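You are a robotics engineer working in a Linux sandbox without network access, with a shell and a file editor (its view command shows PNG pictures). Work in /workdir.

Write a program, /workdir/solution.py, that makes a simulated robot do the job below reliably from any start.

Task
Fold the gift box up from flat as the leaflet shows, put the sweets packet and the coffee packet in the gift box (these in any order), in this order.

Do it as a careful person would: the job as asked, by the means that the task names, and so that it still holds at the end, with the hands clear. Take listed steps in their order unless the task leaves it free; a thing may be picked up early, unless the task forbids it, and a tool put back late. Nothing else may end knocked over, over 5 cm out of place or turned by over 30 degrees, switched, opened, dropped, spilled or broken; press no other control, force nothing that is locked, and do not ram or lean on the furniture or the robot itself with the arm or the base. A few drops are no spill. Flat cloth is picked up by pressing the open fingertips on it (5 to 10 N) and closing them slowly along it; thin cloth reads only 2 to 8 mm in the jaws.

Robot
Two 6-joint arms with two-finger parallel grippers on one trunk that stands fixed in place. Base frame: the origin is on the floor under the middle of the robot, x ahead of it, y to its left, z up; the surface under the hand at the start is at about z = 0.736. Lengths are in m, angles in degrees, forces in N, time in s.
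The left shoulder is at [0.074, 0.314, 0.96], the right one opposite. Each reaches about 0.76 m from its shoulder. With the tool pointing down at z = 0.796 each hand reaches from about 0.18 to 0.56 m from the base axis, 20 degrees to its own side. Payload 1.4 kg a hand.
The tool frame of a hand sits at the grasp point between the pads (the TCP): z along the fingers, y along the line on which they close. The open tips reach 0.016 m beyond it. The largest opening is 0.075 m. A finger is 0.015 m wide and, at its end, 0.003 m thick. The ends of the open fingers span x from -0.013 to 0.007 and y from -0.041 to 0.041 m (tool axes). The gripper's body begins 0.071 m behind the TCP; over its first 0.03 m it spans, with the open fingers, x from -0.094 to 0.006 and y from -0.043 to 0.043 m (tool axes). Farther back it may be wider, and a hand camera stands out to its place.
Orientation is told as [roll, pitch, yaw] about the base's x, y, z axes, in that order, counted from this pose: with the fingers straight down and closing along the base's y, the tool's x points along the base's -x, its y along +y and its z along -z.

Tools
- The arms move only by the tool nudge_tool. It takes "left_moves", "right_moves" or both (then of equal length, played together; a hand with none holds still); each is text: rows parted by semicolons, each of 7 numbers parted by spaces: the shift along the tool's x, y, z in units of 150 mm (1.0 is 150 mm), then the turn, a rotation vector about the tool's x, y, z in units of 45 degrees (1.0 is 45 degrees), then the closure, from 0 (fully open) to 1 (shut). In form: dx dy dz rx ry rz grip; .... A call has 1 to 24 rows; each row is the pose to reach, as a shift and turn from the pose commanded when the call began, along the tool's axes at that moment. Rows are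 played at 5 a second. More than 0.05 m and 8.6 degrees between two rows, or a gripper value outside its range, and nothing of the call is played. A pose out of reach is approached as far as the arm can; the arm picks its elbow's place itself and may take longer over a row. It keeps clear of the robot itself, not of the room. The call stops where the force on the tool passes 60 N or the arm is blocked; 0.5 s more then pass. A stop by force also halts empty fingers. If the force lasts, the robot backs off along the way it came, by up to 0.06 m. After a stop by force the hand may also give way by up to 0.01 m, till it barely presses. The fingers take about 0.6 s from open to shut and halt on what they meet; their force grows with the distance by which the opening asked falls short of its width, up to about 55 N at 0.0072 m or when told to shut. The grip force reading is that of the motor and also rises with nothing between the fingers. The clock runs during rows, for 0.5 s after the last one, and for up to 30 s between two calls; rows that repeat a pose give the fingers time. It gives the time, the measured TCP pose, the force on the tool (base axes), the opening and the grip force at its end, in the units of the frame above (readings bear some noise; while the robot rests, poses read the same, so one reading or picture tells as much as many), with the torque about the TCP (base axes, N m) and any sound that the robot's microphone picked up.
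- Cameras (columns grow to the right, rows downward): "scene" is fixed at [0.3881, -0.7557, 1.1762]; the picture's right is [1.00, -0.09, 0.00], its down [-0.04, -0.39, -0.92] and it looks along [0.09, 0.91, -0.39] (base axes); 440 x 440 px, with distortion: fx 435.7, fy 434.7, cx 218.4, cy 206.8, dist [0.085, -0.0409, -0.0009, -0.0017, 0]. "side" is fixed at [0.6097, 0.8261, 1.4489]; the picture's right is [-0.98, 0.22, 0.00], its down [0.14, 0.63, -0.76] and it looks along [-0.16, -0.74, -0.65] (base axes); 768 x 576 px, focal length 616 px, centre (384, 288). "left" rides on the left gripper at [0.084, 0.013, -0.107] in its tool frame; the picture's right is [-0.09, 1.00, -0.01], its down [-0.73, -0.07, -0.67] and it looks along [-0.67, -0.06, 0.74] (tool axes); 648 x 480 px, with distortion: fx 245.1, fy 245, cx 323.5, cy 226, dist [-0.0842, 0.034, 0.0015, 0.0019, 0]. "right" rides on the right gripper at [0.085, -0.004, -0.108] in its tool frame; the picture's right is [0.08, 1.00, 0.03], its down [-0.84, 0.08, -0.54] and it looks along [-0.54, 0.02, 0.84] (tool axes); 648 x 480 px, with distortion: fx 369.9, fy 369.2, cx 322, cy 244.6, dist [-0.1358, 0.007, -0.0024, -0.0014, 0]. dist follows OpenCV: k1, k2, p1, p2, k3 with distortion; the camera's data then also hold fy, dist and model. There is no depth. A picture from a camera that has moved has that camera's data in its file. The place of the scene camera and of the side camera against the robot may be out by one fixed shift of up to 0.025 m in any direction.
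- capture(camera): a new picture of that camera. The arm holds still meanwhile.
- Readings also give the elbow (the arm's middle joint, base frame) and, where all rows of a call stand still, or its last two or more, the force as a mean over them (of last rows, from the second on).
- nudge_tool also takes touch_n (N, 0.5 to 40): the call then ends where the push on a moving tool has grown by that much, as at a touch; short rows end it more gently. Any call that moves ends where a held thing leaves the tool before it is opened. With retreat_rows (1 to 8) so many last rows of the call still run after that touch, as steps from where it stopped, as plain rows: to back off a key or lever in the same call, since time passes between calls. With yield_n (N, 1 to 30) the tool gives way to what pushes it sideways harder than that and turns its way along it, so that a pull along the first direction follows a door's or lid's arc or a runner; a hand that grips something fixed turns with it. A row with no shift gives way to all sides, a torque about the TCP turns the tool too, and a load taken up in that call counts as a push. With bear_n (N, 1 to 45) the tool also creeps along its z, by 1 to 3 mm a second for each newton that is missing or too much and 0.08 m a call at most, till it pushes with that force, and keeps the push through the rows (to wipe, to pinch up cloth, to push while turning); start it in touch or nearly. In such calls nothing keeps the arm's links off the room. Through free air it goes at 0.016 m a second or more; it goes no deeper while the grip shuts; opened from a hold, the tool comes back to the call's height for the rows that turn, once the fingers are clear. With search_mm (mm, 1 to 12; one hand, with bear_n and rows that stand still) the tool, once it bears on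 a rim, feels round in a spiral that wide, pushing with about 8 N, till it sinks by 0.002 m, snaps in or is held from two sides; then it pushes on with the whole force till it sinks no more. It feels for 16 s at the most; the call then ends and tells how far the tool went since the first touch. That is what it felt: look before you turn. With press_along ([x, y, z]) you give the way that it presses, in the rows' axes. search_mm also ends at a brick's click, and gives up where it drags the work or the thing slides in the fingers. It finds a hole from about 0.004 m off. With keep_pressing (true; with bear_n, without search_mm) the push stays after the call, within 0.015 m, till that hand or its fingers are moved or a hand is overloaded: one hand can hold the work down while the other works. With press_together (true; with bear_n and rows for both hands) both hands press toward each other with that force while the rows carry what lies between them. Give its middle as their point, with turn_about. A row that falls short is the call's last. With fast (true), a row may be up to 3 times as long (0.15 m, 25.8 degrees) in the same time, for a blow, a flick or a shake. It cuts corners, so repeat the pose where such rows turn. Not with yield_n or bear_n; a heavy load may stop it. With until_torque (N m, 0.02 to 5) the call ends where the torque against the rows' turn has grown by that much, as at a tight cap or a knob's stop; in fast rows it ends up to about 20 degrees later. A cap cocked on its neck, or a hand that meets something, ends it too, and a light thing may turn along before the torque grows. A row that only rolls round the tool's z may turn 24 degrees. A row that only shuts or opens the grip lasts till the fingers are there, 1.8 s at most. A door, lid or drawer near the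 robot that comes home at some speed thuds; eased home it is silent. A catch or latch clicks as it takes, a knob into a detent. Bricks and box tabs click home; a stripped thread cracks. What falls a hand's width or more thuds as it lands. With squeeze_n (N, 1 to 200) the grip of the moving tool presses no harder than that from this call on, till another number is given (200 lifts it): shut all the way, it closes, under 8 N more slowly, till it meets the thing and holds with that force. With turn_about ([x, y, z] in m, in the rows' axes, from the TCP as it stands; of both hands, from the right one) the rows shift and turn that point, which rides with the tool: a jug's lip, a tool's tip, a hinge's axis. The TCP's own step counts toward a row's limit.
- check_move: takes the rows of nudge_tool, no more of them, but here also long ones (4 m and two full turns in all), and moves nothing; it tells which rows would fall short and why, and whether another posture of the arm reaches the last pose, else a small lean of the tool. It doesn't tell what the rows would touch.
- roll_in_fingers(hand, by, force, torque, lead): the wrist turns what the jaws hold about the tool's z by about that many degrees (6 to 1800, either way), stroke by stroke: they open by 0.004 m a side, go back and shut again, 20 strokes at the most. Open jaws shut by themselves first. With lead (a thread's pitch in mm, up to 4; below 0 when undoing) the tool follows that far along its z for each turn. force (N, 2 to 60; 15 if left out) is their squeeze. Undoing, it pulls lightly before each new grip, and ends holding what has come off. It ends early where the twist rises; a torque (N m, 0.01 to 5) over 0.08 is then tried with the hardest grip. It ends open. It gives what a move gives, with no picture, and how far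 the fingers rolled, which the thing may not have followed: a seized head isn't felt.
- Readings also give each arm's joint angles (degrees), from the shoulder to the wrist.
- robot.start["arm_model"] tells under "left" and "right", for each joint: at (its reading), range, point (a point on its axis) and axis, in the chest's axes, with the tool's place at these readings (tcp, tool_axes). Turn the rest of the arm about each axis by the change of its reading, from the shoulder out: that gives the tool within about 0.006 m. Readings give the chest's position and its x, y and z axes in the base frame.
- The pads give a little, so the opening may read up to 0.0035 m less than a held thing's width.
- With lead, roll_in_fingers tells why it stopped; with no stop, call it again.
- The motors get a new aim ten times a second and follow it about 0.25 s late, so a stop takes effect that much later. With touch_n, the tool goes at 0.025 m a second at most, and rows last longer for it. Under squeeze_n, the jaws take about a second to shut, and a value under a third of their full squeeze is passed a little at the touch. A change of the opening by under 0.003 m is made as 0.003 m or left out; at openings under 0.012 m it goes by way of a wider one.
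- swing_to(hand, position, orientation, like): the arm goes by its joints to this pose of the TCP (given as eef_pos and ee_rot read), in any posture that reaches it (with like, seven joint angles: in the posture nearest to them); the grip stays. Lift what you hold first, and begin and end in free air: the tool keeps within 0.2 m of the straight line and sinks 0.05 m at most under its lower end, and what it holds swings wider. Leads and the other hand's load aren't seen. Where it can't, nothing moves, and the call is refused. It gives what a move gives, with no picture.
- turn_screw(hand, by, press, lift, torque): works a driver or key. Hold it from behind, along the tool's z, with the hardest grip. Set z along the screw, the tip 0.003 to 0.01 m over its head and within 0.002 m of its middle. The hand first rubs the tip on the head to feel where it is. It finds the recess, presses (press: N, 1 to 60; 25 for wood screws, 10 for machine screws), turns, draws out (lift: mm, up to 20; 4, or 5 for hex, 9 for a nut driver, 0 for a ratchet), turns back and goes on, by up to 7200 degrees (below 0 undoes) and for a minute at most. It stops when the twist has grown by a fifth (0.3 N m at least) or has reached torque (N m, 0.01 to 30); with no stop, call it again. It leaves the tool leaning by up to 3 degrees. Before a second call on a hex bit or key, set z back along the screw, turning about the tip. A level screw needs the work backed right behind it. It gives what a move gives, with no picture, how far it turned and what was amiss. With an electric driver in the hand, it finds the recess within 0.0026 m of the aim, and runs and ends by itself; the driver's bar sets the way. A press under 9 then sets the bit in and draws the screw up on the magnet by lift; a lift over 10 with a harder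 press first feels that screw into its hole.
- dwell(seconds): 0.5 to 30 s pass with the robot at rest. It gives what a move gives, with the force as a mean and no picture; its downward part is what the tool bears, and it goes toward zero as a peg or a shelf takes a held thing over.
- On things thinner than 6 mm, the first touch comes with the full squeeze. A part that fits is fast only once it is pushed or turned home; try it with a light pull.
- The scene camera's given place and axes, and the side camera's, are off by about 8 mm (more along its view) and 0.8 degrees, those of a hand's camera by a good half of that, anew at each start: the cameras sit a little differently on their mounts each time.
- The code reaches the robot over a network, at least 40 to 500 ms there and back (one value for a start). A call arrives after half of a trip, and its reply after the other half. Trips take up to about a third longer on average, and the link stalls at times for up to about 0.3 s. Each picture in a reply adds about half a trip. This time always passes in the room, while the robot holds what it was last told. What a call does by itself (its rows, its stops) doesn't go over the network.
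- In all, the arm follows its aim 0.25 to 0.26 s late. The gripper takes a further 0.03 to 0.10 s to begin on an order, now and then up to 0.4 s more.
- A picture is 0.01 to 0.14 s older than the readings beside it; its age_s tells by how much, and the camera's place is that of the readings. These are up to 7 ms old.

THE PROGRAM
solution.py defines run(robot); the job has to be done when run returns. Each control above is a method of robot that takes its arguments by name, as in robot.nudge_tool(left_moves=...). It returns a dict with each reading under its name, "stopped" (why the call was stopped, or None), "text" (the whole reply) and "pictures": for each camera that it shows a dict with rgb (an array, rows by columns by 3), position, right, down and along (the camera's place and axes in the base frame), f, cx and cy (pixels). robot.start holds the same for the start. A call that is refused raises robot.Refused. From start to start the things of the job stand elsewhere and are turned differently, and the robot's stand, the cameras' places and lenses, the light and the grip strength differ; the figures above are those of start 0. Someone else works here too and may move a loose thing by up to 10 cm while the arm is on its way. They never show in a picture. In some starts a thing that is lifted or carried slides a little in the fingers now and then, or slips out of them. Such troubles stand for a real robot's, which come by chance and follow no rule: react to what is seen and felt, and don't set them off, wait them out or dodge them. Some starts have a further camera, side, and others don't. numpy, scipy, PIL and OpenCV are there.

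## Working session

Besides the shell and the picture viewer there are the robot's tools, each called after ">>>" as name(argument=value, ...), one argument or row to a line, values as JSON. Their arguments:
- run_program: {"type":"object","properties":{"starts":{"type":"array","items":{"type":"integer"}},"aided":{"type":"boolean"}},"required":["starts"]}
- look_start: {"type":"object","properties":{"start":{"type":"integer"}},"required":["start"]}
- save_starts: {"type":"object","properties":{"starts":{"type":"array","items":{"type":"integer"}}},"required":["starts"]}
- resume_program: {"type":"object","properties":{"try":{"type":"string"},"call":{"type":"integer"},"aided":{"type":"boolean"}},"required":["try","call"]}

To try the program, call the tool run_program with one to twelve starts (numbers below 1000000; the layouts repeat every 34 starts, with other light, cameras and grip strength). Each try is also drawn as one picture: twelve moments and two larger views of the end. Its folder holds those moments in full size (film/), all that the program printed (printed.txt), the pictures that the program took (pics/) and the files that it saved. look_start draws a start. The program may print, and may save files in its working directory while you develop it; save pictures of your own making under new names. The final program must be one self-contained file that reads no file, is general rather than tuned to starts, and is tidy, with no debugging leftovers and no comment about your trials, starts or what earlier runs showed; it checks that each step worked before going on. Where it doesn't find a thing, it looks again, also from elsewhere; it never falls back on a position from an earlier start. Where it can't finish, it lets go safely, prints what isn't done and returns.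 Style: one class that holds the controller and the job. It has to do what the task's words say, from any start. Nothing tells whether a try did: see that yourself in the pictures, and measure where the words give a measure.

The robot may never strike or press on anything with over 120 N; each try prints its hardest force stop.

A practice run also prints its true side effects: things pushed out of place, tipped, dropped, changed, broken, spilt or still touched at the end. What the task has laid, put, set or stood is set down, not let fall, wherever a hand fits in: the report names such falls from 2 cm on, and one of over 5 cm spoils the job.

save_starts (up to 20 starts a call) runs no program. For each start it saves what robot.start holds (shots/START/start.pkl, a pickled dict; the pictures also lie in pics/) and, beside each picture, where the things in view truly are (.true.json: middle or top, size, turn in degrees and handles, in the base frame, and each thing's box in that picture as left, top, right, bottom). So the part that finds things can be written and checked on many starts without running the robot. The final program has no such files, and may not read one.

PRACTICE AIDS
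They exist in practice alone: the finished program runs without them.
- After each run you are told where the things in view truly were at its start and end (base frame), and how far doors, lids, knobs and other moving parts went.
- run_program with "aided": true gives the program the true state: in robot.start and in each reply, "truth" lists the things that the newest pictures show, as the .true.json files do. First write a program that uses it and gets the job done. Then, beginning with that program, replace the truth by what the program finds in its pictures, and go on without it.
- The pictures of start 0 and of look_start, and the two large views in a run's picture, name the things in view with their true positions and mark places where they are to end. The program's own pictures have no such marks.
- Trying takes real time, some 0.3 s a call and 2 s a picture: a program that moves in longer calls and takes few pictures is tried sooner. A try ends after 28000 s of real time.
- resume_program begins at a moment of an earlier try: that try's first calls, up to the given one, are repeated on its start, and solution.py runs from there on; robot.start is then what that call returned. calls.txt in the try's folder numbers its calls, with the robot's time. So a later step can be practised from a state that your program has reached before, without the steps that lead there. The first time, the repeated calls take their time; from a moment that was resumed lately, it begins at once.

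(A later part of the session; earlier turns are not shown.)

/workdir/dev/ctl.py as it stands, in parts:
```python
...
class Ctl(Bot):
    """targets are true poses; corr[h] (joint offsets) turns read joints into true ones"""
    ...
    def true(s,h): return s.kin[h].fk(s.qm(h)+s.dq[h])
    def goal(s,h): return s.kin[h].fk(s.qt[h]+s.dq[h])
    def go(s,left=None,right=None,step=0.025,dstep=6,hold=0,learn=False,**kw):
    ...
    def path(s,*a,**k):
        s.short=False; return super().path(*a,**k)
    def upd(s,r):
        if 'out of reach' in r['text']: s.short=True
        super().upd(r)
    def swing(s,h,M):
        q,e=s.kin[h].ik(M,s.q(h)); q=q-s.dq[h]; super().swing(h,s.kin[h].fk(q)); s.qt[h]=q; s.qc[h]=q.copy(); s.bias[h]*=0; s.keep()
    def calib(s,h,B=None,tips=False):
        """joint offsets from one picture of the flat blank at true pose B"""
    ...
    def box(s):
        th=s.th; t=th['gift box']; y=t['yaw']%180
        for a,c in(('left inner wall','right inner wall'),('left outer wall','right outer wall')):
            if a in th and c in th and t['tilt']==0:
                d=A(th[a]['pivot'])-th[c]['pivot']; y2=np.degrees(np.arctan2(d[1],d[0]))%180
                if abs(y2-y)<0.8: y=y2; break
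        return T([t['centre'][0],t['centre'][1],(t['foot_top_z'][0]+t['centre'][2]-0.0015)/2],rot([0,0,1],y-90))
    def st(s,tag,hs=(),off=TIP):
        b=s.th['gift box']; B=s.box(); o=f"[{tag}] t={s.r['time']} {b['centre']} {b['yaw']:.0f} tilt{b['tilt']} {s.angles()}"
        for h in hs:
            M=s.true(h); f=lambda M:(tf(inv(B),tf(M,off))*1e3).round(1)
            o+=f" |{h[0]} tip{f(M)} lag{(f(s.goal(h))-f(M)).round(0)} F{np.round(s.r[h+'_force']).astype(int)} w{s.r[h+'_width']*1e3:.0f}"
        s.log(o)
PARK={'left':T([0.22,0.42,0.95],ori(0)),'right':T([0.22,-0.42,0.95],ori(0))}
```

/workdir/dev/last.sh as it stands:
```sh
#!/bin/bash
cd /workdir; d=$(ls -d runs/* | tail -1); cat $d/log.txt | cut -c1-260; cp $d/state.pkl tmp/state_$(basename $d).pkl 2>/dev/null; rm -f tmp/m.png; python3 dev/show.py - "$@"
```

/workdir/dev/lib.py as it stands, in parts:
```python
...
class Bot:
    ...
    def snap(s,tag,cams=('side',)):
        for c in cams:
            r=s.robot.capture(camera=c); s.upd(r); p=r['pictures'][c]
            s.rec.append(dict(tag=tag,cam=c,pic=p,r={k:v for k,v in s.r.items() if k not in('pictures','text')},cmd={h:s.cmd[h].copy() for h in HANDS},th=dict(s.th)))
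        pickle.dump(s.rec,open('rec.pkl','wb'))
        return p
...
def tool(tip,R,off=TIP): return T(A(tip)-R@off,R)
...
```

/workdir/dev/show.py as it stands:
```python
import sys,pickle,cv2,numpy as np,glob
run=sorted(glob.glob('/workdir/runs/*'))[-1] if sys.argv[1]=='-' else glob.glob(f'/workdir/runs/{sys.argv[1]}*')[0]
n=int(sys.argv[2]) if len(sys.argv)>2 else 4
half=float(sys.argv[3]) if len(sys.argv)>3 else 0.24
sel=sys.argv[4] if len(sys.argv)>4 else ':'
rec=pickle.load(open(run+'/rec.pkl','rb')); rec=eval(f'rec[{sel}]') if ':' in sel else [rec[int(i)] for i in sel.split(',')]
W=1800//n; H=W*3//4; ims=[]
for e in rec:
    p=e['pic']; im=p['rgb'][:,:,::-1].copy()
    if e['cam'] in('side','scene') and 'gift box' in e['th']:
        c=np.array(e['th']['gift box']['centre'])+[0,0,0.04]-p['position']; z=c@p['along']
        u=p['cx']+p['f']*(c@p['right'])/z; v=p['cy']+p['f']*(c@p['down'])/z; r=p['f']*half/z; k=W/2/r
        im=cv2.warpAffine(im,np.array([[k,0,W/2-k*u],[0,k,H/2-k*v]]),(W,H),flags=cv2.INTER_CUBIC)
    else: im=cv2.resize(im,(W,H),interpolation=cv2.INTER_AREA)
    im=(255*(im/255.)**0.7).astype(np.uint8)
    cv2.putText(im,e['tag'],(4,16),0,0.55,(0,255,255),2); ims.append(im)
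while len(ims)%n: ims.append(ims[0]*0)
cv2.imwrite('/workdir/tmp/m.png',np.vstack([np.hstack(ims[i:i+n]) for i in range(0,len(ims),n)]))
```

>>> run_program(
  starts=[4],
  aided=true,
)

```text
start 4: the program ran to its end; ended at 70 s after 32 calls; force stops 0; side effects: giftbox is still touched; picture: runs/013_start4/film.png
truly, at the start (base frame, m): gift box middle [0.407, -0.094, 0.732], turned -87.0 degrees; sweets packet middle [0.253, 0.223, 0.745], turned -95.0 degrees; gift box inside top [0.411, -0.094, 0.734], turned -87.0 degrees; coffee packet middle [0.424, -0.394, 0.749], turned 28.0 degrees; gift box left front ear middle [0.306, 0.036, 0.732], turned to 0.0 degrees (shut 90.0, open 0.0); gift box left outer wall middle [0.4, 0.044, 0.732], turned to 0.0 degrees (shut 90.0, open 0.0); gift box left wall top middle [0.398, 0.076, 0.732], turned to 0.0 degrees (shut 90.0, open 0.0); gift box left inner wall middle [0.397, 0.108, 0.732], turned to 0.0 degrees (shut 90.0, open 0.0); gift box front wall middle [0.311, -0.099, 0.732], turned to 0.0 degrees (shut 90.0, open 0.0); gift box right front ear middle [0.319, -0.233, 0.732], turned to 0.0 degrees (shut 90.0, open 0.0); gift box right wall top middle [0.415, -0.263, 0.732], turned to 0.0 degrees (shut 90.0, open 0.0); gift box left back ear middle [0.494, 0.045, 0.732], turned to 0.0 degrees (shut 90.0, open 0.0); gift box right outer wall middle [0.414, -0.231, 0.732], turned to 0.0 degrees (shut 90.0, open 0.0); gift box right inner wall middle [0.417, -0.295, 0.732], turned to 0.0 degrees (shut 90.0, open 0.0); gift box back wall middle [0.502, -0.089, 0.732], turned to 0.0 degrees (shut 90.0, open 0.0); gift box right back ear middle [0.508, -0.224, 0.732], turned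 to 0.0 degrees (shut 90.0, open 0.0)
truly, at the end (base frame, m): gift box middle [0.527, -0.071, 0.732], turned -37.0 degrees; sweets packet middle [0.253, 0.223, 0.745], turned -95.0 degrees; gift box inside top [0.529, -0.068, 0.734], turned -37.0 degrees; coffee packet middle [0.424, -0.394, 0.749], turned 28.0 degrees; gift box left outer wall middle [0.417, 0.011, 0.733], turned to 0.8 degrees (shut 90.0, open 0.0); gift box front wall middle [0.47, -0.148, 0.736], turned to 6.7 degrees (shut 90.0, open 0.0); gift box left wall top middle [0.391, 0.031, 0.733], turned to 0.0 degrees (shut 90.0, open 0.0); gift box left back ear middle [0.476, 0.085, 0.733], turned to 1.2 degrees (shut 90.0, open 0.0); gift box left inner wall middle [0.366, 0.05, 0.733], turned to -0.0 degrees (shut 90.0, open 0.0); gift box right front ear middle [0.578, -0.228, 0.735], turned to -0.0 degrees (shut 90.0, open 0.0); gift box left front ear middle [0.363, -0.066, 0.736], turned to 0.9 degrees (shut 90.0, open 0.0); gift box back wall middle [0.584, 0.005, 0.732], turned to 0.0 degrees (shut 90.0, open 0.0); gift box right outer wall middle [0.637, -0.154, 0.732], turned to -0.0 degrees (shut 90.0, open 0.0); gift box right wall top middle [0.663, -0.174, 0.732], turned to -0.0 degrees (shut 90.0, open 0.0); gift box right inner wall middle [0.688, -0.193, 0.732], turned to 0.0 degrees (shut 90.0, open 0.0); gift box right back ear middle [0.691, -0.077, 0.732], turned to -0.0 degrees (shut 90.0, open 0.0)
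truly, parts that move: gift box left front ear turns from 90 (shut) to 0 (open) degrees: 0 at the start, 0 to 0.9 on the way, 0.9 at the end; gift box left outer wall turns from 90 (shut) to 0 (open) degrees: 0 at the start, 0 to 0.8 on the way, 0.8 at the end; gift box left wall top turns from 90 (shut) to 0 (open) degrees: 0 at the start, 0 to 0 on the way, 0 at the end; gift box left inner wall turns from 90 (shut) to 0 (open) degrees: 0 at the start, 0 to 0 on the way, -0 at the end; gift box front wall turns from 90 (shut) to 0 (open) degrees: 0 at the start, 0 to 13 on the way, 6.7 at the end; gift box right front ear turns from 90 (shut) to 0 (open) degrees: 0 at the start, 0 to 0 on the way, -0 at the end; gift box right wall top turns from 90 (shut) to 0 (open) degrees: 0 at the start, 0 to 0 on the way, -0 at the end; gift box left back ear turns from 90 (shut) to 0 (open) degrees: 0 at the start, 0 to 1.3 on the way, 1.2 at the end
```

```bash
cd /workdir; dev/last.sh 4 0.2
```

```text
tips right [-3.8 -3.1  9.2]
cal right res 0.12 n 148 dq [-0.6  1.2 -1.5  1.9  0.3 -0.5] chg [ 1.5 -5.8 -1.8]
cal right res 0.18 n 129 dq [-1.   1.2 -1.5  1.7  0.2 -1.1] chg [ 2.1 -0.7 -0.1]
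tips left [ 3.3 -2.8  3.9]
cal left res 0.17 n 209 dq [-0.9  1.5 -2.2  3.5  0.4  0.8] chg [ 0.3  8.8 -3.1]
   !! right hand out of reach, approached as far as the arm can: row 1 (row 1: the arm would meet the other arm; short by 0.006 m and 0.0 degrees)
[roll] t=16.6 [0.406, -0.094, 0.732] -87 tilt0 FW=2 |r tip[-124.3  -69.6   -0.7] lag[0. 0. 0.] F[-12  -1  30] w71
[hold] t=18.4 [0.406, -0.094, 0.732] -87 tilt0 FW=2 |l tip[21.7 92.3  4.1] lag[ -1.   3. -29.] F[-5  5 18] w0
[75] t=22.2 [0.418, -0.1, 0.732] -86 tilt0 FW=6 |r tip[-86.9 -60.7  14.7] lag[-4. -1. 29.] F[ 6  2 -2] w75
[rel] t=25.6 [0.418, -0.1, 0.732] -86 tilt0 FW=6 |r tip[-141.   -60.2    8. ] lag[-3. -1. 31.] F[ 5  2 -3] w75
[a90] t=28.8 [0.437, -0.104, 0.732] -80 tilt0 FW=8 |r tip[-92.8 -50.5  17.7] lag[ 1. -4. 26.] F[-5 -1  2] w75
[rel] t=31.6 [0.437, -0.105, 0.732] -80 tilt0 FW=6
[a110] t=36.0 [0.465, -0.105, 0.732] -69 tilt0 FW=10 |r tip[-122.4  -56.8    7.3] lag[32.  8. 34.] F[-8 -6  1] w75
[rel] t=39.4 [0.467, -0.105, 0.732] -68 tilt0 FW=6
[a130] t=44.8 [0.502, -0.09, 0.732] -51 tilt0 FW=8 LBE=1 |r tip[-124.8  -53.5    3.5] lag[30.  8. 30.] F[-9 -6  3] w75
[rel] t=48.8 [0.502, -0.09, 0.732] -51 tilt0 FW=8 LBE=1
[a150] t=55.2 [0.527, -0.071, 0.732] -37 tilt0 FW=6 LBE=1 |r tip[-125.8  -64.2   -2.6] lag[49. 12. 25.] F[-11 -12   3] w75
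[rel] t=59.2 [0.527, -0.071, 0.732] -37 tilt0 FW=7 LBE=1
[10s] t=69.8 [0.527, -0.071, 0.732] -37 tilt0 FW=7 LBE=1
```

View /workdir/tmp/m.png

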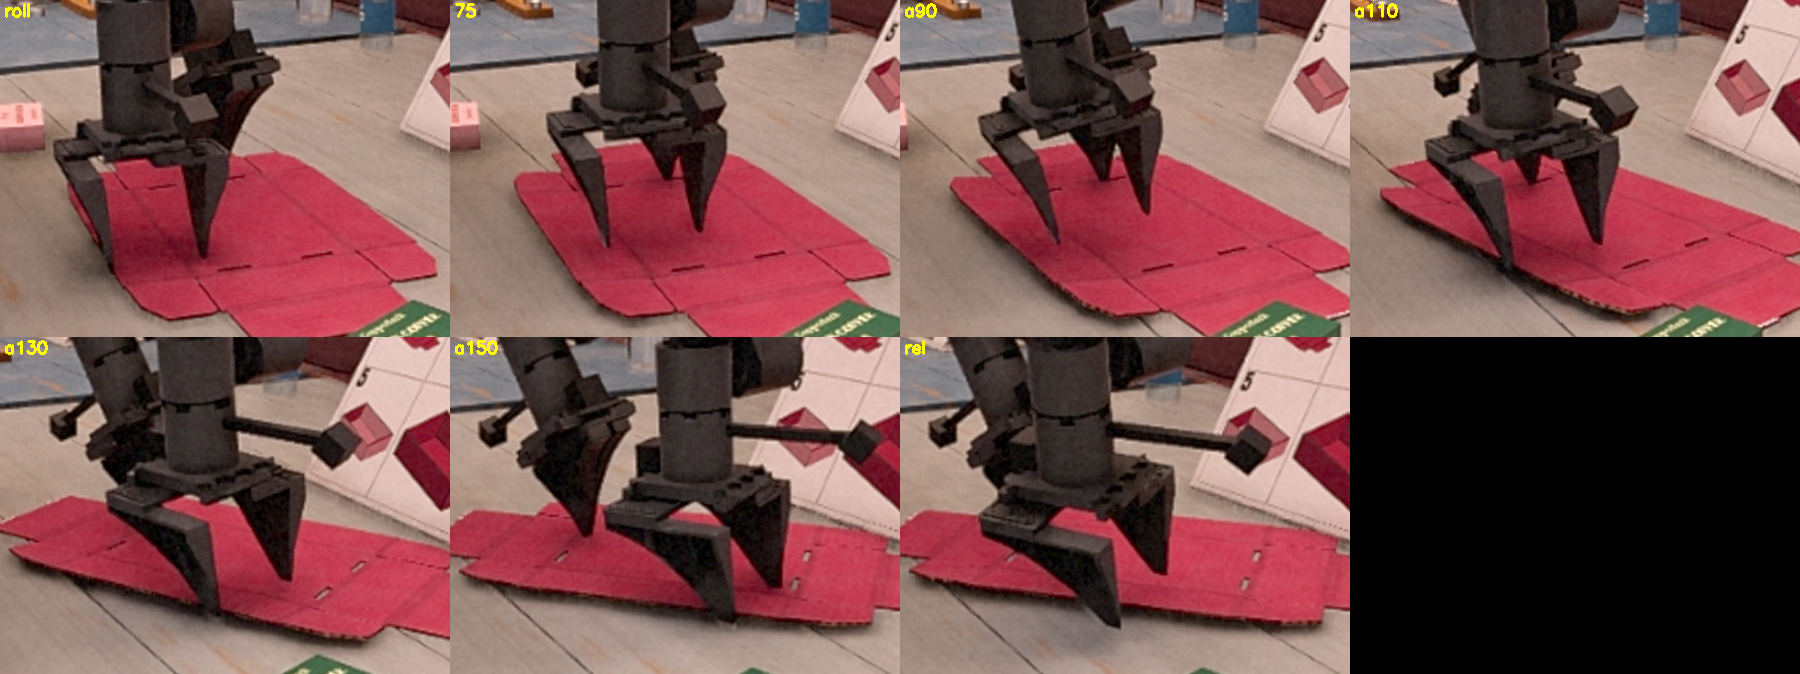

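```bash
cd /workdir; python3 - <<'EOF'
import json,glob
for s in range(34):
    th={}
    for f in glob.glob(f'shots/{s}/pics/*.true.json'):
        for t in json.load(open(f))['things']: th[t['name']]=t
    b=th['gift box']; f=lambda n:(th[n]['centre'][:2],th[n]['yaw']) if n in th else None
    print(s,b['centre'],b['yaw']%180,f('sweets packet'),f('coffee packet'))
EOF
cat tmp/mont.py; python3 tmp/mont.py side 10,24,30,31 2 1.0; ls -t tmp | head -3
```

```text
0 [0.516, 0.12, 0.737] 108.0 ([0.522, 0.42], -14.0) ([0.474, -0.263], -168.0)
1 [0.428, 0.153, 0.742] 106.0 ([0.223, 0.39], -158.0) ([0.407, -0.134], -11.0)
2 [0.471, -0.083, 0.737] 108.0 ([0.425, 0.223], 111.0) ([0.516, -0.419], -49.0)
3 [0.464, 0.124, 0.74] 130.0 ([0.427, 0.441], 149.0) ([0.51, -0.266], 34.0)
4 [0.407, -0.094, 0.732] 93.0 ([0.253, 0.223], -95.0) ([0.424, -0.394], 28.0)
5 [0.516, -0.186, 0.737] 104.0 ([0.505, 0.144], -60.0) ([0.339, -0.445], -178.0)
6 [0.445, 0.06, 0.733] 119.0 ([0.553, 0.42], 114.0) ([0.625, -0.343], -43.0)
7 [0.497, -0.104, 0.735] 114.0 ([0.42, 0.241], -172.0) ([0.451, -0.468], -84.0)
8 [0.424, -0.102, 0.74] 82.0 ([0.518, 0.249], 151.0) ([0.533, -0.456], 104.0)
9 [0.44, -0.061, 0.736] 133.0 ([0.23, 0.28], -165.0) ([0.448, -0.308], 111.0)
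10 [0.431, -0.025, 0.747] 148.0 ([0.373, 0.372], 62.0) ([0.383, -0.257], 35.0)
11 [0.369, -0.134, 0.736] 64.0 ([0.308, 0.24], -121.0) ([0.34, -0.505], 122.0)
12 [0.429, -0.135, 0.736] 65.0 ([0.39, 0.258], -81.0) ([0.4, -0.447], -7.0)
13 [0.413, 0.05, 0.75] 140.0 ([0.377, 0.351], -178.0) ([0.428, -0.286], 20.0)
14 [0.437, 0.045, 0.75] 74.0 ([0.256, 0.36], -143.0) ([0.495, -0.343], -29.0)
15 [0.338, -0.063, 0.747] 111.0 ([0.514, 0.316], -108.0) ([0.379, -0.345], -175.0)
16 [0.425, -0.129, 0.738] 108.0 ([0.455, 0.266], -27.0) ([0.431, -0.465], 40.0)
17 [0.496, 0.061, 0.732] 125.0 ([0.575, 0.279], -89.0) ([0.529, -0.42], 41.0)
18 [0.383, -0.232, 0.746] 73.0 ([0.373, 0.129], 161.0) ([0.458, -0.465], -147.0)
19 [0.496, -0.136, 0.738] 57.0 ([0.616, 0.179], -137.0) ([0.678, -0.342], 69.0)
20 [0.456, -0.147, 0.736] 68.0 ([0.537, 0.13], -17.0) ([0.274, -0.425], -147.0)
21 [0.479, 0.035, 0.739] 140.0 ([0.489, 0.367], 110.0) ([0.596, -0.278], -77.0)
22 [0.367, -0.139, 0.747] 94.0 ([0.348, 0.305], -14.0) ([0.245, -0.373], -18.0)
23 [0.428, 0.076, 0.749] 47.0 ([0.345, 0.299], 145.0) ([0.441, -0.369], -11.0)
24 [0.415, -0.119, 0.746] 179.0 ([0.52, 0.222], 110.0) ([0.377, -0.386], -15.0)
25 [0.41, -0.206, 0.748] 77.0 ([0.509, 0.112], -115.0) ([0.292, -0.464], -51.0)
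26 [0.365, -0.008, 0.737] 74.0 ([0.428, 0.265], 166.0) ([0.432, -0.356], -33.0)
27 [0.452, -0.063, 0.733] 120.0 ([0.336, 0.217], -155.0) ([0.491, -0.456], 62.0)
28 [0.306, 0.099, 0.74] 98.0 ([0.424, 0.45], 28.0) ([0.63, -0.187], 85.0)
29 [0.439, -0.029, 0.739] 107.0 ([0.351, 0.266], 11.0) ([0.348, -0.41], -43.0)
30 [0.488, -0.143, 0.735] 36.0 ([0.359, 0.059], -170.0) ([0.347, -0.496], 176.0)
31 [0.435, -0.21, 0.751] 153.0 ([0.596, 0.13], 97.0) ([0.409, -0.51], -1.0)
32 [0.446, -0.021, 0.737] 50.0 ([0.374, 0.245], -59.0) ([0.405, -0.425], -47.0)
33 [0.329, 0.083, 0.743] 98.0 ([0.345, 0.382], -107.0) ([0.55, -0.303], 66.0)
import cv2,numpy as np,sys,os
cam=sys.argv[1]; ss=[int(x) for x in sys.argv[2].split(',')]; n=int(sys.argv[3]); sc=float(sys.argv[4])
ims=[]
for s in ss:
    f=f'shots/{s}/pics/000_{cam}.png'
    if not os.path.exists(f): continue
    im=cv2.resize(cv2.imread(f),None,fx=sc,fy=sc,interpolation=cv2.INTER_AREA)
    cv2.putText(im,str(s),(5,20),0,0.7,(0,255,255),2); ims.append(im)
while len(ims)%n: ims.append(ims[0]*0)
cv2.imwrite('tmp/m.png',np.vstack([np.hstack(ims[i:i+n]) for i in range(0,len(ims),n)]))
m.png
state_013_start4.pkl
state_012_start4.pkl
```

View /workdir/tmp/m.png

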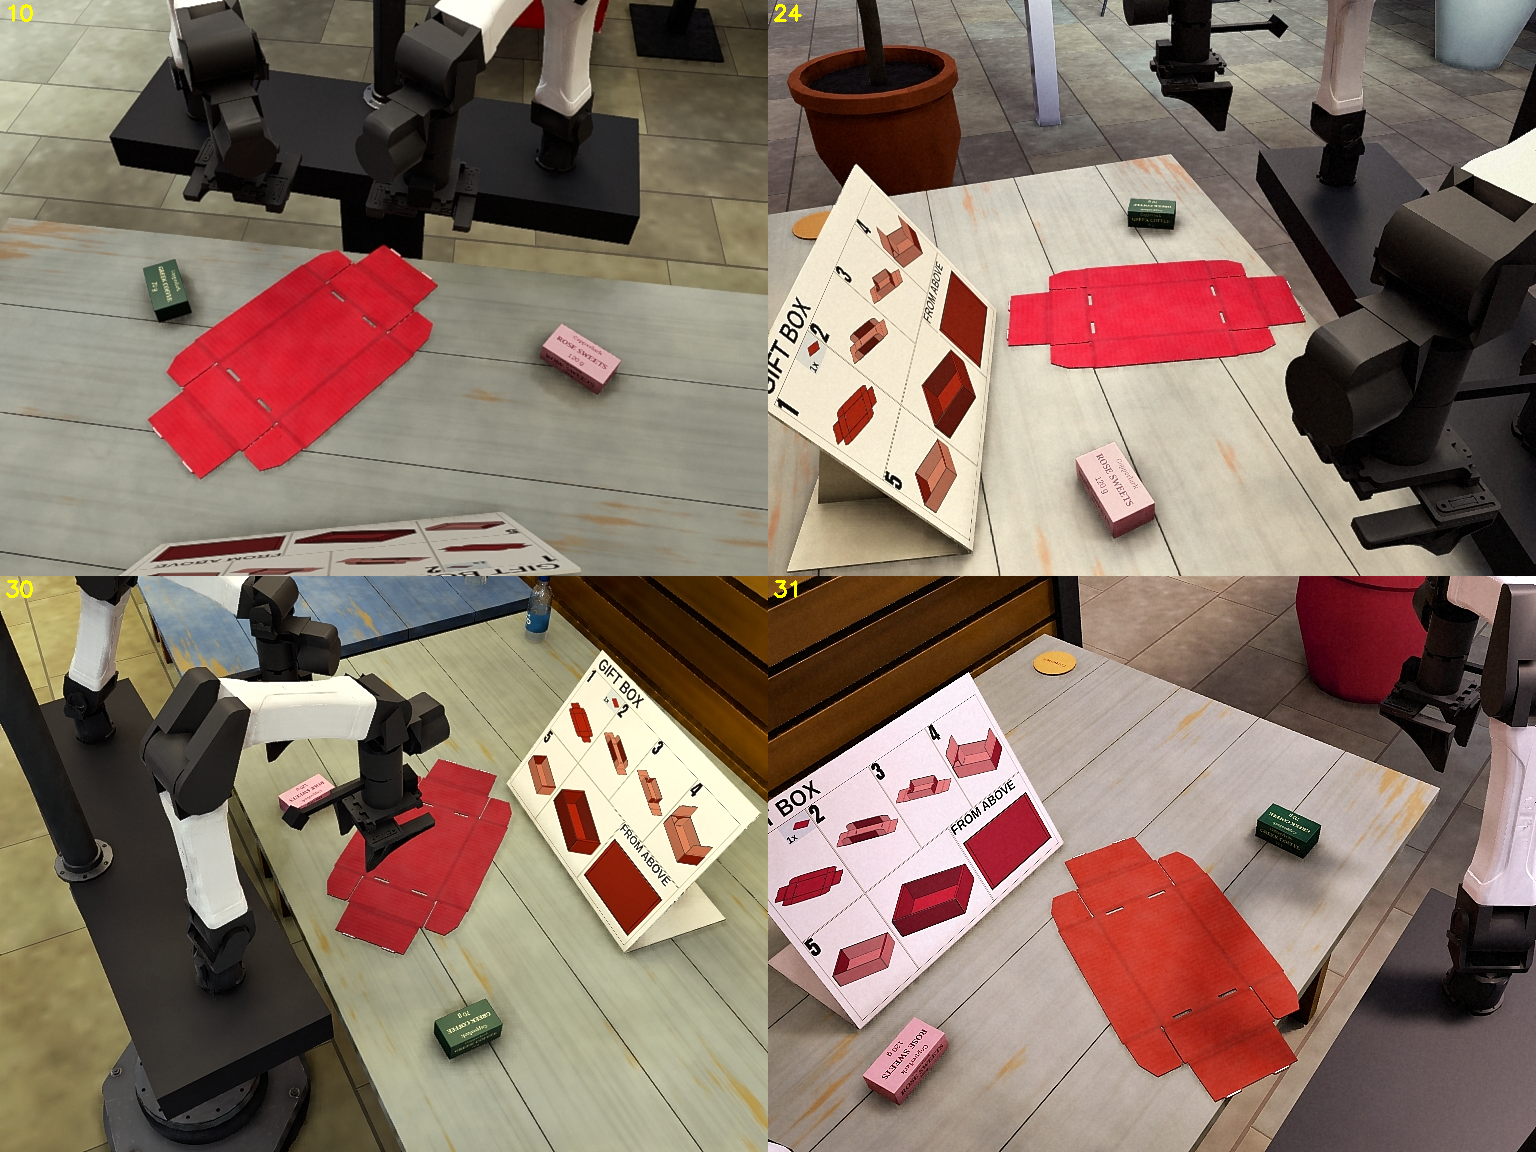

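```bash
cd /workdir; cat > solution.py <<'EOF'
import sys; sys.path.insert(0,'/workdir/dev')
from ctl import *
def run(robot):
    b=Ctl(robot); B=b.box(); RB=B[:3,:3]
    P=lambda x,y,z:(B@A([x,y,z,1]))[:3]
    F=A([-0.003,-0.0375,0.016]); r=['right']; y=0.0
    Rr=lambda a:RB@rot([0,1,0],a)@ori(-90)
    b.swing('left',PARK['left'])
    b.go(right=tool(P(-0.06,0.03,0.10),Rr(0),F),learn=True); b.calib('right')
    b.go(right=tool(P(-0.131,y,0.03),Rr(-1),F),learn=True); b.calib('right')
    b.go(right=tool(P(-0.129,y,0.010),Rr(-1),F),step=0.01,learn=True)
    b.go(right=tool(P(-0.129,y,-0.03),Rr(-1),F),step=0.006); b.go(right=(b.goal('right'),0.2),hold=5,squeeze_n=10); b.st('sq',r,F)
    M=b.goal('right'); piv=P(-0.055,y,-0.03)
    b.go(right=[T(piv-rot(RB[:,1],a)@piv,rot(RB[:,1],a))@M for a in range(3,40,3)],dstep=3.1); b.st('roll',r,F); b.snap('roll',['side'])
    b.go(right=(b.goal('right'),0),hold=3); b.go(right=T([0,0,0.07],np.eye(3))@b.goal('right')); b.st('rel')
    B=b.box(); RB=B[:3,:3]
    b.go(right=[tool(P(-0.14,y,0.03),Rr(-45),F)],learn=True); b.go(right=[tool(P(-0.135,y,0.0),Rr(-45),F),tool(P(-0.113,y,0.0),Rr(-45),F)],step=0.008); b.st('under',r,F); b.snap('under',['side'])
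    def arc(th,rad=0.042,off=TIP): t=np.radians(th); return tool(P(-0.0665-rad*np.cos(t),y,0.0015+rad*np.sin(t)),Rr(th-90),off)
    b.go(right=(tool(P(-0.111,y,0.004),Rr(-45)),1),step=0.005,hold=5,squeeze_n=15); b.st('pinch',r); b.snap('pinch',['side'])
    b.go(right=[arc(t) for t in (45,60,75,90)],step=0.008); b.st('90',r); b.snap('90',['side'])
    def rel(a):
        b.go(right=(b.goal('right'),0),hold=2); b.st('open'); b.go(right=[arc(t) for t in np.linspace(a,60,4)],step=0.008); b.st('rel')
    rel(90)
    for a in (110,130,150):
        b.go(right=(b.goal('right'),1),hold=5); b.go(right=[arc(t) for t in np.linspace(60,a,6)],step=0.008); b.st(f'a{a}',r); b.snap(f'a{a}',['side']); rel(a)
    b.upd(robot.dwell(seconds=10)); b.st('10s'); b.snap('rel',['side'])
EOF
```

```text
(no output)
```

>>> run_program(
  starts=[24],
  aided=true,
)

```text
start 24: the program ran to its end; ended at 82 s after 38 calls; force stops 0; side effects: none; picture: runs/014_start24/film.png
truly, at the start (base frame, m): gift box middle [0.415, -0.119, 0.746], turned -1.0 degrees; sweets packet middle [0.52, 0.222, 0.76], turned 110.0 degrees; gift box inside top [0.415, -0.115, 0.747], turned -1.0 degrees; coffee packet middle [0.377, -0.386, 0.762], turned -15.0 degrees; gift box left front ear middle [0.278, -0.21, 0.746], turned to 0.0 degrees (shut 90.0, open 0.0); gift box front wall middle [0.413, -0.215, 0.746], turned to 0.0 degrees (shut 90.0, open 0.0); gift box left outer wall middle [0.278, -0.116, 0.746], turned to 0.0 degrees (shut 90.0, open 0.0); gift box left wall top middle [0.245, -0.115, 0.746], turned to 0.0 degrees (shut 90.0, open 0.0); gift box left inner wall middle [0.214, -0.114, 0.746], turned to 0.0 degrees (shut 90.0, open 0.0); gift box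 left back ear middle [0.283, -0.022, 0.746], turned to 0.0 degrees (shut 90.0, open 0.0); gift box right front ear middle [0.548, -0.217, 0.746], turned to 0.0 degrees (shut 90.0, open 0.0); gift box back wall middle [0.418, -0.024, 0.746], turned to 0.0 degrees (shut 90.0, open 0.0); gift box right outer wall middle [0.553, -0.123, 0.746], turned to 0.0 degrees (shut 90.0, open 0.0); gift box right wall top middle [0.585, -0.123, 0.746], turned to 0.0 degrees (shut 90.0, open 0.0); gift box right back ear middle [0.552, -0.028, 0.746], turned to 0.0 degrees (shut 90.0, open 0.0); gift box right inner wall middle [0.617, -0.124, 0.746], turned to 0.0 degrees (shut 90.0, open 0.0)
truly, at the end (base frame, m): gift box middle [0.415, -0.069, 0.746], turned -2.0 degrees; sweets packet middle [0.52, 0.222, 0.76], turned 110.0 degrees; gift box inside top [0.415, -0.065, 0.747], turned -2.0 degrees; coffee packet middle [0.377, -0.386, 0.762], turned -15.0 degrees; gift box front wall middle [0.413, -0.164, 0.751], turned to 11.6 degrees (shut 90.0, open 0.0); gift box left front ear middle [0.278, -0.159, 0.751], turned to -0.2 degrees (shut 90.0, open 0.0); gift box right front ear middle [0.547, -0.167, 0.751], turned to -0.2 degrees (shut 90.0, open 0.0); gift box left outer wall middle [0.278, -0.065, 0.746], turned to 0.1 degrees (shut 90.0, open 0.0); gift box right outer wall middle [0.553, -0.073, 0.746], turned to 0.0 degrees (shut 90.0, open 0.0); gift box left wall top middle [0.245, -0.064, 0.746], turned to -0.1 degrees (shut 90.0, open 0.0); gift box right wall top middle [0.585, -0.074, 0.746], turned to -0.1 degrees (shut 90.0, open 0.0); gift box back wall middle [0.418, 0.026, 0.746], turned to 1.2 degrees (shut 90.0, open 0.0); gift box left inner wall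 middle [0.214, -0.063, 0.746], turned to -0.0 degrees (shut 90.0, open 0.0); gift box right inner wall middle [0.617, -0.075, 0.746], turned to -0.0 degrees (shut 90.0, open 0.0); gift box left back ear middle [0.283, 0.029, 0.746], turned to -0.0 degrees (shut 90.0, open 0.0); gift box right back ear middle [0.553, 0.021, 0.746], turned to 0.3 degrees (shut 90.0, open 0.0)
truly, parts that move: gift box left front ear turns from 90 (shut) to 0 (open) degrees: 0 at the start, -0.2 to 0 on the way, -0.2 at the end; gift box front wall turns from 90 (shut) to 0 (open) degrees: 0 at the start, 0 to 29 on the way, 11.6 at the end; gift box left outer wall turns from 90 (shut) to 0 (open) degrees: 0 at the start, 0 to 0.1 on the way, 0.1 at the end; gift box left wall top turns from 90 (shut) to 0 (open) degrees: 0 at the start, -0.1 to 0 on the way, -0.1 at the end; gift box left inner wall turns from 90 (shut) to 0 (open) degrees: 0 at the start, 0 to 0 on the way, -0 at the end; gift box left back ear turns from 90 (shut) to 0 (open) degrees: 0 at the start, 0 to 0 on the way, -0 at the end; gift box right front ear turns from 90 (shut) to 0 (open) degrees: 0 at the start, -0.2 to 0 on the way, -0.2 at the end; gift box back wall turns from 90 (shut) to 0 (open) degrees: 0 at the start, 0 to 3.3 on the way, 1.2 at the end
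```

```bash
cd /workdir; dev/last.sh 4 0.2
```

```text
tips right [-1.9 -1.   0.8]
cal right res 0.14 n 169 dq [ 0.1  0.3 -1.   1.2  1.1 -0.6] chg [ 1.  -2.6  2.2]
cal right res 0.09 n 151 dq [ 0.4  0.7 -1.3  1.4  0.7 -1.1] chg [-0.2  2.3 -0.9]
[sq] t=11.9 [0.415, -0.12, 0.746] -1 tilt0  |r tip[-124.9   -2.4   -3. ] lag[ -3.   2. -27.] F[-1 -1 20] w71
[roll] t=15.3 [0.416, -0.119, 0.746] -1 tilt0 FW=10 |r tip[-109.3   -0.4   43.8] lag[ -3.   1. -27.] F[-6 -2 11] w61
[rel] t=18.7 [0.416, -0.119, 0.746] -1 tilt0 FW=10
[under] t=24.5 [0.416, -0.119, 0.746] -1 tilt0 FW=10 |r tip[-116.1   -0.8    2.5] lag[ 3.  1. -2.] F[ 6 -6 -1] w75
[pinch] t=28.3 [0.417, -0.113, 0.746] -1 tilt0 FW=10 |r tip[-113.9   -0.    11.3] lag[-3.  1. -7.] F[-3  2  2] w26
[90] t=32.1 [0.417, -0.068, 0.756] -2 tilt6 BW=3 FW=29 |r tip[-107.3    0.9   40.5] lag[-10.  -2.  -4.] F[-8 -2  1] w8
[open] t=34.0 [0.418, -0.067, 0.746] -2 tilt0 BW=1 FW=12
[rel] t=36.5 [0.418, -0.067, 0.746] -2 tilt0 BW=1 FW=12
[a110] t=41.5 [0.418, -0.067, 0.746] -2 tilt0 BW=1 FW=12 |r tip[-97.3   1.3  40.3] lag[-7. -1.  1.] F[-7 -5  1] w0
[open] t=43.3 [0.418, -0.067, 0.746] -2 tilt0 BW=1 FW=12
[rel] t=46.1 [0.418, -0.067, 0.746] -2 tilt0 BW=1 FW=12
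[a130] t=52.1 [0.418, -0.067, 0.746] -2 tilt0 BW=1 FW=12 |r tip[-85.6   1.   31.1] lag[-6. -1.  3.] F[-9 -9  1] w0
[open] t=54.4 [0.418, -0.067, 0.746] -2 tilt0 BW=1 FW=12
[rel] t=58.1 [0.416, -0.069, 0.746] -2 tilt0 BW=1 FW=12
   ik short right 0.0122 [ 39.  73.  51.  85. 134.  47.]
[a150] t=64.1 [0.416, -0.069, 0.746] -2 tilt0 BW=1 FW=12 |r tip[-75.2   0.3  19.9] lag[-4. -4.  0.] F[-9 -9  2] w0
[open] t=65.9 [0.416, -0.069, 0.746] -2 tilt0 BW=1 FW=12
   ik short right 0.0122 [ 39.  73.  51.  85. 134.  47.]
[rel] t=70.4 [0.415, -0.069, 0.746] -2 tilt0 BW=1 FW=12
[10s] t=81.2 [0.415, -0.069, 0.746] -2 tilt0 BW=1 FW=12
```

View /workdir/tmp/m.png

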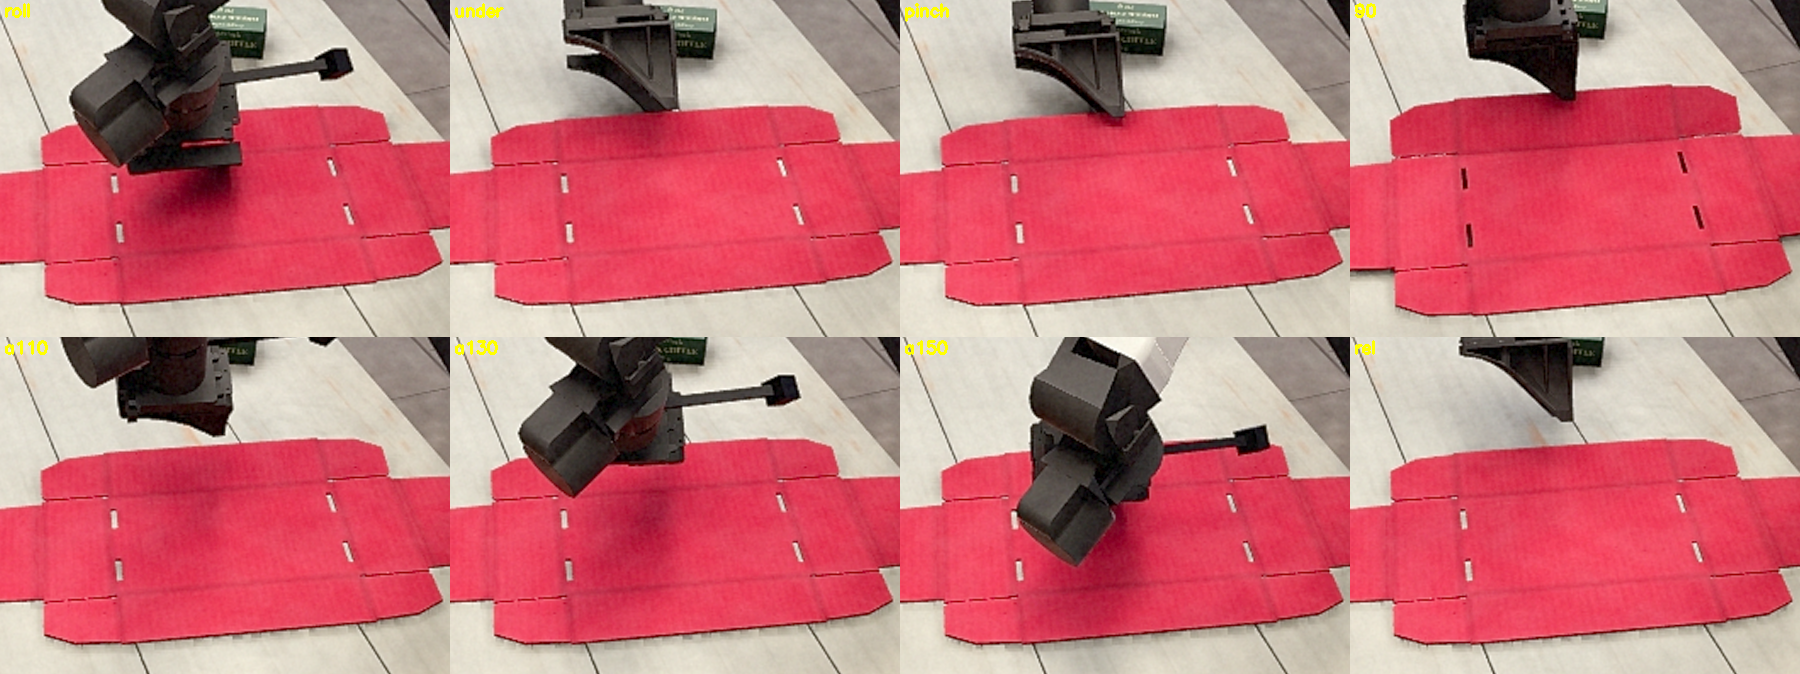

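```bash
cd /workdir; head -16 runs/014_start24/calls.txt | tr '\n' ';'; cp runs/014_start24/state.pkl tmp/state.pkl; cat > solution.py <<'EOF'
import sys; sys.path.insert(0,'/workdir/dev')
from ctl import *
def run(robot):
    b=Ctl(robot); B=b.box(); RB=B[:3,:3]
    P=lambda x,y,z:(B@A([x,y,z,1]))[:3]
    r=['right']; y=0.0
    Rr=lambda a:RB@rot([0,1,0],a)@ori(-90)
    RL=RB@rot([0,1,0],15)@ori(180)
    b.go(right=[(tool(P(-0.14,y,0.03),Rr(-45)),1)],learn=True)
    b.swing('left',tool(P(0.09,0.0,0.08),RL)); b.calib('left')
    b.go(left=tool(P(0.09,0.0,0.015),RL),learn=True); b.go(left=tool(P(0.09,0.0,-0.02),RL),step=0.006); b.st('hold',['left'])
    def arc(th,rad=0.040,lean=-45):
        t=np.radians(th); return tool(P(-0.0665-rad*np.cos(t)-0.005*np.sin(t),y,0.0015+rad*np.sin(t)-0.005*np.cos(t)),Rr(lean))
    b.go(right=[tool(P(-0.135,y,0.001),Rr(-45)),tool(P(-0.116,y,0.001),Rr(-45))],step=0.006); b.st('under',r); b.snap('under',['side'])
    b.go(right=[arc(20,0.048),arc(30,0.045),arc(45)],step=0.006); b.st('45',r)
    last=45
    for a in (60,75,90,105,120,135,150):
        ln=lambda t:-45+max(0,t-45)*0.55
        b.go(right=[arc(t,lean=ln(t)) for t in np.linspace(last,a,5)],step=0.008); b.st(f'a{a}',r)
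        if a in(90,120,150): b.snap(f'a{a}',['side'])
        last=max(20,a-75)
        b.go(right=[arc(t,lean=ln(t)) for t in np.linspace(a,last,5)],step=0.008); b.st('rel',r)
    b.upd(robot.dwell(seconds=10)); b.st('10s'); b.snap('rel',['side'])
EOF
```

```text
1 1.1 s swing_to;2 3.7 s nudge_tool;3 3.9 s capture;4 6.0 s nudge_tool;5 6.3 s capture;6 7.7 s nudge_tool;7 9.9 s nudge_tool;8 11.9 s nudge_tool;9 15.3 s nudge_tool;10 15.6 s capture;11 17.3 s nudge_tool;12 18.7 s nudge_tool;13 22.3 s nudge_tool;14 24.5 s nudge_tool;15 24.8 s capture;16 28.3 s nudge_tool;
```

>>> resume_program(
  try="runs/014_start24",
  call=13,
  aided=true,
)

```text
start 24: the program ran to its end; ended at 86 s after 27 calls; force stops 0; side effects: giftbox back is still touched; giftbox front is still touched; picture: runs/015_start24/film.png
truly, at the start (base frame, m): gift box middle [0.415, -0.119, 0.746], turned -1.0 degrees; sweets packet middle [0.52, 0.222, 0.76], turned 110.0 degrees; gift box inside top [0.415, -0.115, 0.747], turned -1.0 degrees; coffee packet middle [0.377, -0.386, 0.762], turned -15.0 degrees; gift box left front ear middle [0.278, -0.21, 0.746], turned to 0.0 degrees (shut 90.0, open 0.0); gift box front wall middle [0.413, -0.215, 0.746], turned to 0.0 degrees (shut 90.0, open 0.0); gift box left outer wall middle [0.278, -0.116, 0.746], turned to 0.0 degrees (shut 90.0, open 0.0); gift box left wall top middle [0.245, -0.115, 0.746], turned to 0.0 degrees (shut 90.0, open 0.0); gift box left inner wall middle [0.214, -0.114, 0.746], turned to 0.0 degrees (shut 90.0, open 0.0); gift box left back ear middle [0.283, -0.022, 0.746], turned to 0.0 degrees (shut 90.0, open 0.0); gift box right front ear middle [0.548, -0.217, 0.746], turned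 to 0.0 degrees (shut 90.0, open 0.0); gift box back wall middle [0.418, -0.024, 0.746], turned to 0.0 degrees (shut 90.0, open 0.0); gift box right outer wall middle [0.553, -0.123, 0.746], turned to 0.0 degrees (shut 90.0, open 0.0); gift box right wall top middle [0.585, -0.123, 0.746], turned to 0.0 degrees (shut 90.0, open 0.0); gift box right back ear middle [0.552, -0.028, 0.746], turned to 0.0 degrees (shut 90.0, open 0.0); gift box right inner wall middle [0.617, -0.124, 0.746], turned to 0.0 degrees (shut 90.0, open 0.0)
truly, at the end (base frame, m): gift box middle [0.418, -0.118, 0.747], turned -1.0 degrees; sweets packet middle [0.52, 0.222, 0.76], turned 110.0 degrees; gift box inside top [0.418, -0.114, 0.749], turned -1.0 degrees; coffee packet middle [0.377, -0.386, 0.762], turned -15.0 degrees; gift box back wall middle [0.42, -0.022, 0.746], turned to 1.6 degrees (shut 90.0, open 0.0); gift box front wall middle [0.416, -0.195, 0.776], turned to 66.8 degrees (shut 90.0, open 0.0); gift box right back ear middle [0.554, -0.026, 0.746], turned to 0.0 degrees (shut 90.0, open 0.0); gift box left front ear middle [0.281, -0.192, 0.775], turned to 0.0 degrees (shut 90.0, open 0.0); gift box left back ear middle [0.285, -0.021, 0.746], turned to 0.0 degrees (shut 90.0, open 0.0); gift box right front ear middle [0.551, -0.197, 0.775], turned to 0.0 degrees (shut 90.0, open 0.0); gift box right outer wall middle [0.555, -0.121, 0.748], turned to 0.6 degrees (shut 90.0, open 0.0); gift box left outer wall middle [0.28, -0.115, 0.748], turned to 0.6 degrees (shut 90.0, open 0.0); gift box right wall top middle [0.587, -0.121, 0.748], turned to -0.0 degrees (shut 90.0, open 0.0); gift box left wall top middle [0.248, -0.114, 0.748], turned to -0.0 degrees (shut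 90.0, open 0.0); gift box right inner wall middle [0.619, -0.122, 0.748], turned to -0.0 degrees (shut 90.0, open 0.0); gift box left inner wall middle [0.216, -0.113, 0.748], turned to -0.0 degrees (shut 90.0, open 0.0)
truly, parts that move: gift box left front ear turns from 90 (shut) to 0 (open) degrees: 0 at the start, 0 to 0 on the way, 0 at the end; gift box front wall turns from 90 (shut) to 0 (open) degrees: 0 at the start, 0 to 111.4 on the way, 66.8 at the end; gift box left outer wall turns from 90 (shut) to 0 (open) degrees: 0 at the start, 0 to 0.6 on the way, 0.6 at the end; gift box left wall top turns from 90 (shut) to 0 (open) degrees: 0 at the start, 0 to 0 on the way, -0 at the end; gift box left inner wall turns from 90 (shut) to 0 (open) degrees: 0 at the start, 0 to 0 on the way, -0 at the end; gift box left back ear turns from 90 (shut) to 0 (open) degrees: 0 at the start, 0 to 0 on the way, 0 at the end; gift box right front ear turns from 90 (shut) to 0 (open) degrees: 0 at the start, 0 to 0 on the way, 0 at the end; gift box back wall turns from 90 (shut) to 0 (open) degrees: 0 at the start, 0 to 6 on the way, 1.6 at the end
```

```bash
cd /workdir; dev/last.sh 5 0.2
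```

```text
tips left [-4.6  3.4  4. ]
cal left res 0.76 n 168 dq [ 2.2 -1.   1.2 -1.5  4.   5.3] chg [-6.8 -6.3  3.3]
[hold] t=29.2 [0.416, -0.119, 0.746] -1 tilt0 FW=10 |l tip[86.5 -1.7  6.5] lag[  4.   2. -26.] F[-2  0 13] w75
[under] t=32.0 [0.416, -0.119, 0.746] -1 tilt0 FW=10 |r tip[-119.8   -1.9    2.7] lag[ 4.  2. -2.] F[ 6 -9 -3] w0
[45] t=34.7 [0.416, -0.119, 0.749] -1 tilt3 BW=3 FW=20 |r tip[-115.1   -1.6   21. ] lag[17.  2.  4.] F[  4 -12  -2] w0
[a60] t=36.5 [0.416, -0.119, 0.75] -1 tilt4 BW=4 FW=20 |r tip[-115.1   -2.8   23.3] lag[24.  3.  8.] F[  6 -10  -2] w0
[rel] t=38.5 [0.416, -0.119, 0.746] -1 tilt0 FW=15 |r tip[-118.9   -2.8    6.4] lag[13.  3.  4.] F[-6 -3  4] w0
[a75] t=41.1 [0.417, -0.118, 0.752] -1 tilt6 BW=6 FW=25 |r tip[-113.    -1.8   31.5] lag[30.  3.  4.] F[ 0 -9 -4] w0
[rel] t=43.9 [0.417, -0.118, 0.746] -1 tilt0 FW=18 |r tip[-118.6   -2.5    8.7] lag[12.  4.  2.] F[-7 -2  5] w0
[a90] t=46.5 [0.417, -0.118, 0.753] -1 tilt6 BW=6 FW=30 |r tip[-109.6   -2.4   36.8] lag[37.  4.  1.] F[ -1 -10  -3] w0
[rel] t=49.5 [0.417, -0.118, 0.746] -1 tilt0 FW=17 |r tip[-118.5   -2.1    8.5] lag[12.  3.  2.] F[-7 -1  3] w0
[a105] t=52.7 [0.417, -0.118, 0.752] -1 tilt6 BW=6 FW=38 |r tip[-105.8   -2.    39.6] lag[44.  3. -1.] F[ -6 -12   2] w0
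[rel] t=55.5 [0.417, -0.118, 0.746] -1 tilt0 FW=25 |r tip[-115.2   -1.3   17.1] lag[10.  3.  0.] F[-8 -1  3] w0
[a120] t=59.0 [0.417, -0.118, 0.746] -1 tilt0 FW=91 |r tip[-64.9  -2.4  48.7] lag[ 13.   4. -10.] F[-7 -6  2] w0
[rel] t=62.2 [0.417, -0.118, 0.746] -1 tilt0 FW=49 |r tip[-98.8   0.8  29.3] lag[-0.  0. -3.] F[-7  2  2] w0
[a135] t=65.6 [0.417, -0.117, 0.749] -1 tilt3 BW=3 FW=103 |r tip[-54.5   2.5  43.2] lag[ 11.  -1. -11.] F[-7 -6  2] w0
[rel] t=68.5 [0.417, -0.118, 0.747] -1 tilt2 BW=2 FW=58 |r tip[-91.7   2.7  36.3] lag[-0. -1. -3.] F[-7  2  1] w0
[a150] t=71.9 [0.418, -0.118, 0.748] -1 tilt2 BW=2 FW=111 |r tip[-48.9   4.5  39.4] lag[ 14.  -2. -15.] F[-8 -7  1] w0
[rel] t=75.2 [0.418, -0.118, 0.747] -1 tilt2 BW=2 FW=66 |r tip[-87.2   1.6  40.7] lag[ 4.  1. -2.] F[ 1 -1  3] w0
[10s] t=85.9 [0.418, -0.118, 0.747] -1 tilt2 BW=2 FW=67
```

View /workdir/tmp/m.png

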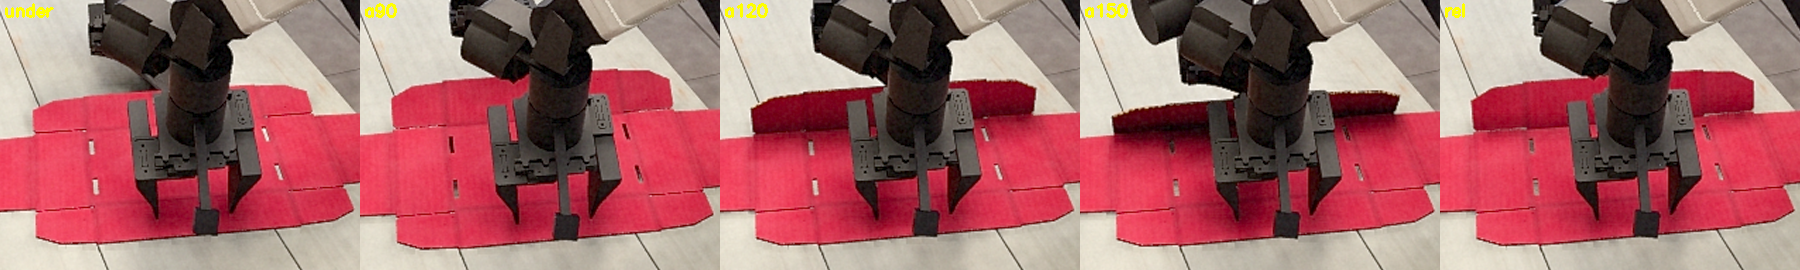

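```bash
cd /workdir; tail -3 runs/015_start24/calls.txt | tr '\n' ';'; cp runs/015_start24/state.pkl tmp/state.pkl; cat > solution.py <<'EOF'
import sys; sys.path.insert(0,'/workdir/dev')
from ctl import *
def run(robot):
    b=Ctl(robot); B=b.box(); B[2,3]=0.7445; RB=B[:3,:3]
    P=lambda x,y,z:(B@A([x,y,z,1]))[:3]
    r=['right']; y=0.0
    Rr=lambda a:RB@rot([0,1,0],a)@ori(-90)
    def arc(th,rad=0.045,lean=-20):
        t=np.radians(th); return tool(P(-0.0665-rad*np.cos(t)-0.005*np.sin(t),y,0.0015+rad*np.sin(t)-0.005*np.cos(t)),Rr(lean))
    out=tool(P(-0.135,y,0.03),Rr(-20))
    b.go(right=out,step=0.008); b.st('free',r); b.upd(robot.dwell(seconds=5)); b.st('5s')
    for a in (150,170,190):
        ln=lambda t:-20+max(0,t-60)*0.4
        b.go(right=[arc(t,lean=ln(t)) for t in np.linspace(50,a,8)],step=0.008); b.st(f'a{a}',r); b.snap(f'a{a}',['side'])
        if a==190: b.upd(robot.dwell(seconds=20)); b.st('20s')
        b.go(right=[arc(t,lean=ln(t)) for t in np.linspace(a,50,8)]+[out],step=0.008); b.st('rel',r)
    b.upd(robot.dwell(seconds=30)); b.st('30s'); b.snap('rel',['side'])
EOF
```

```text
38 75.2 s nudge_tool;39 85.9 s dwell;40 86.2 s capture;
```

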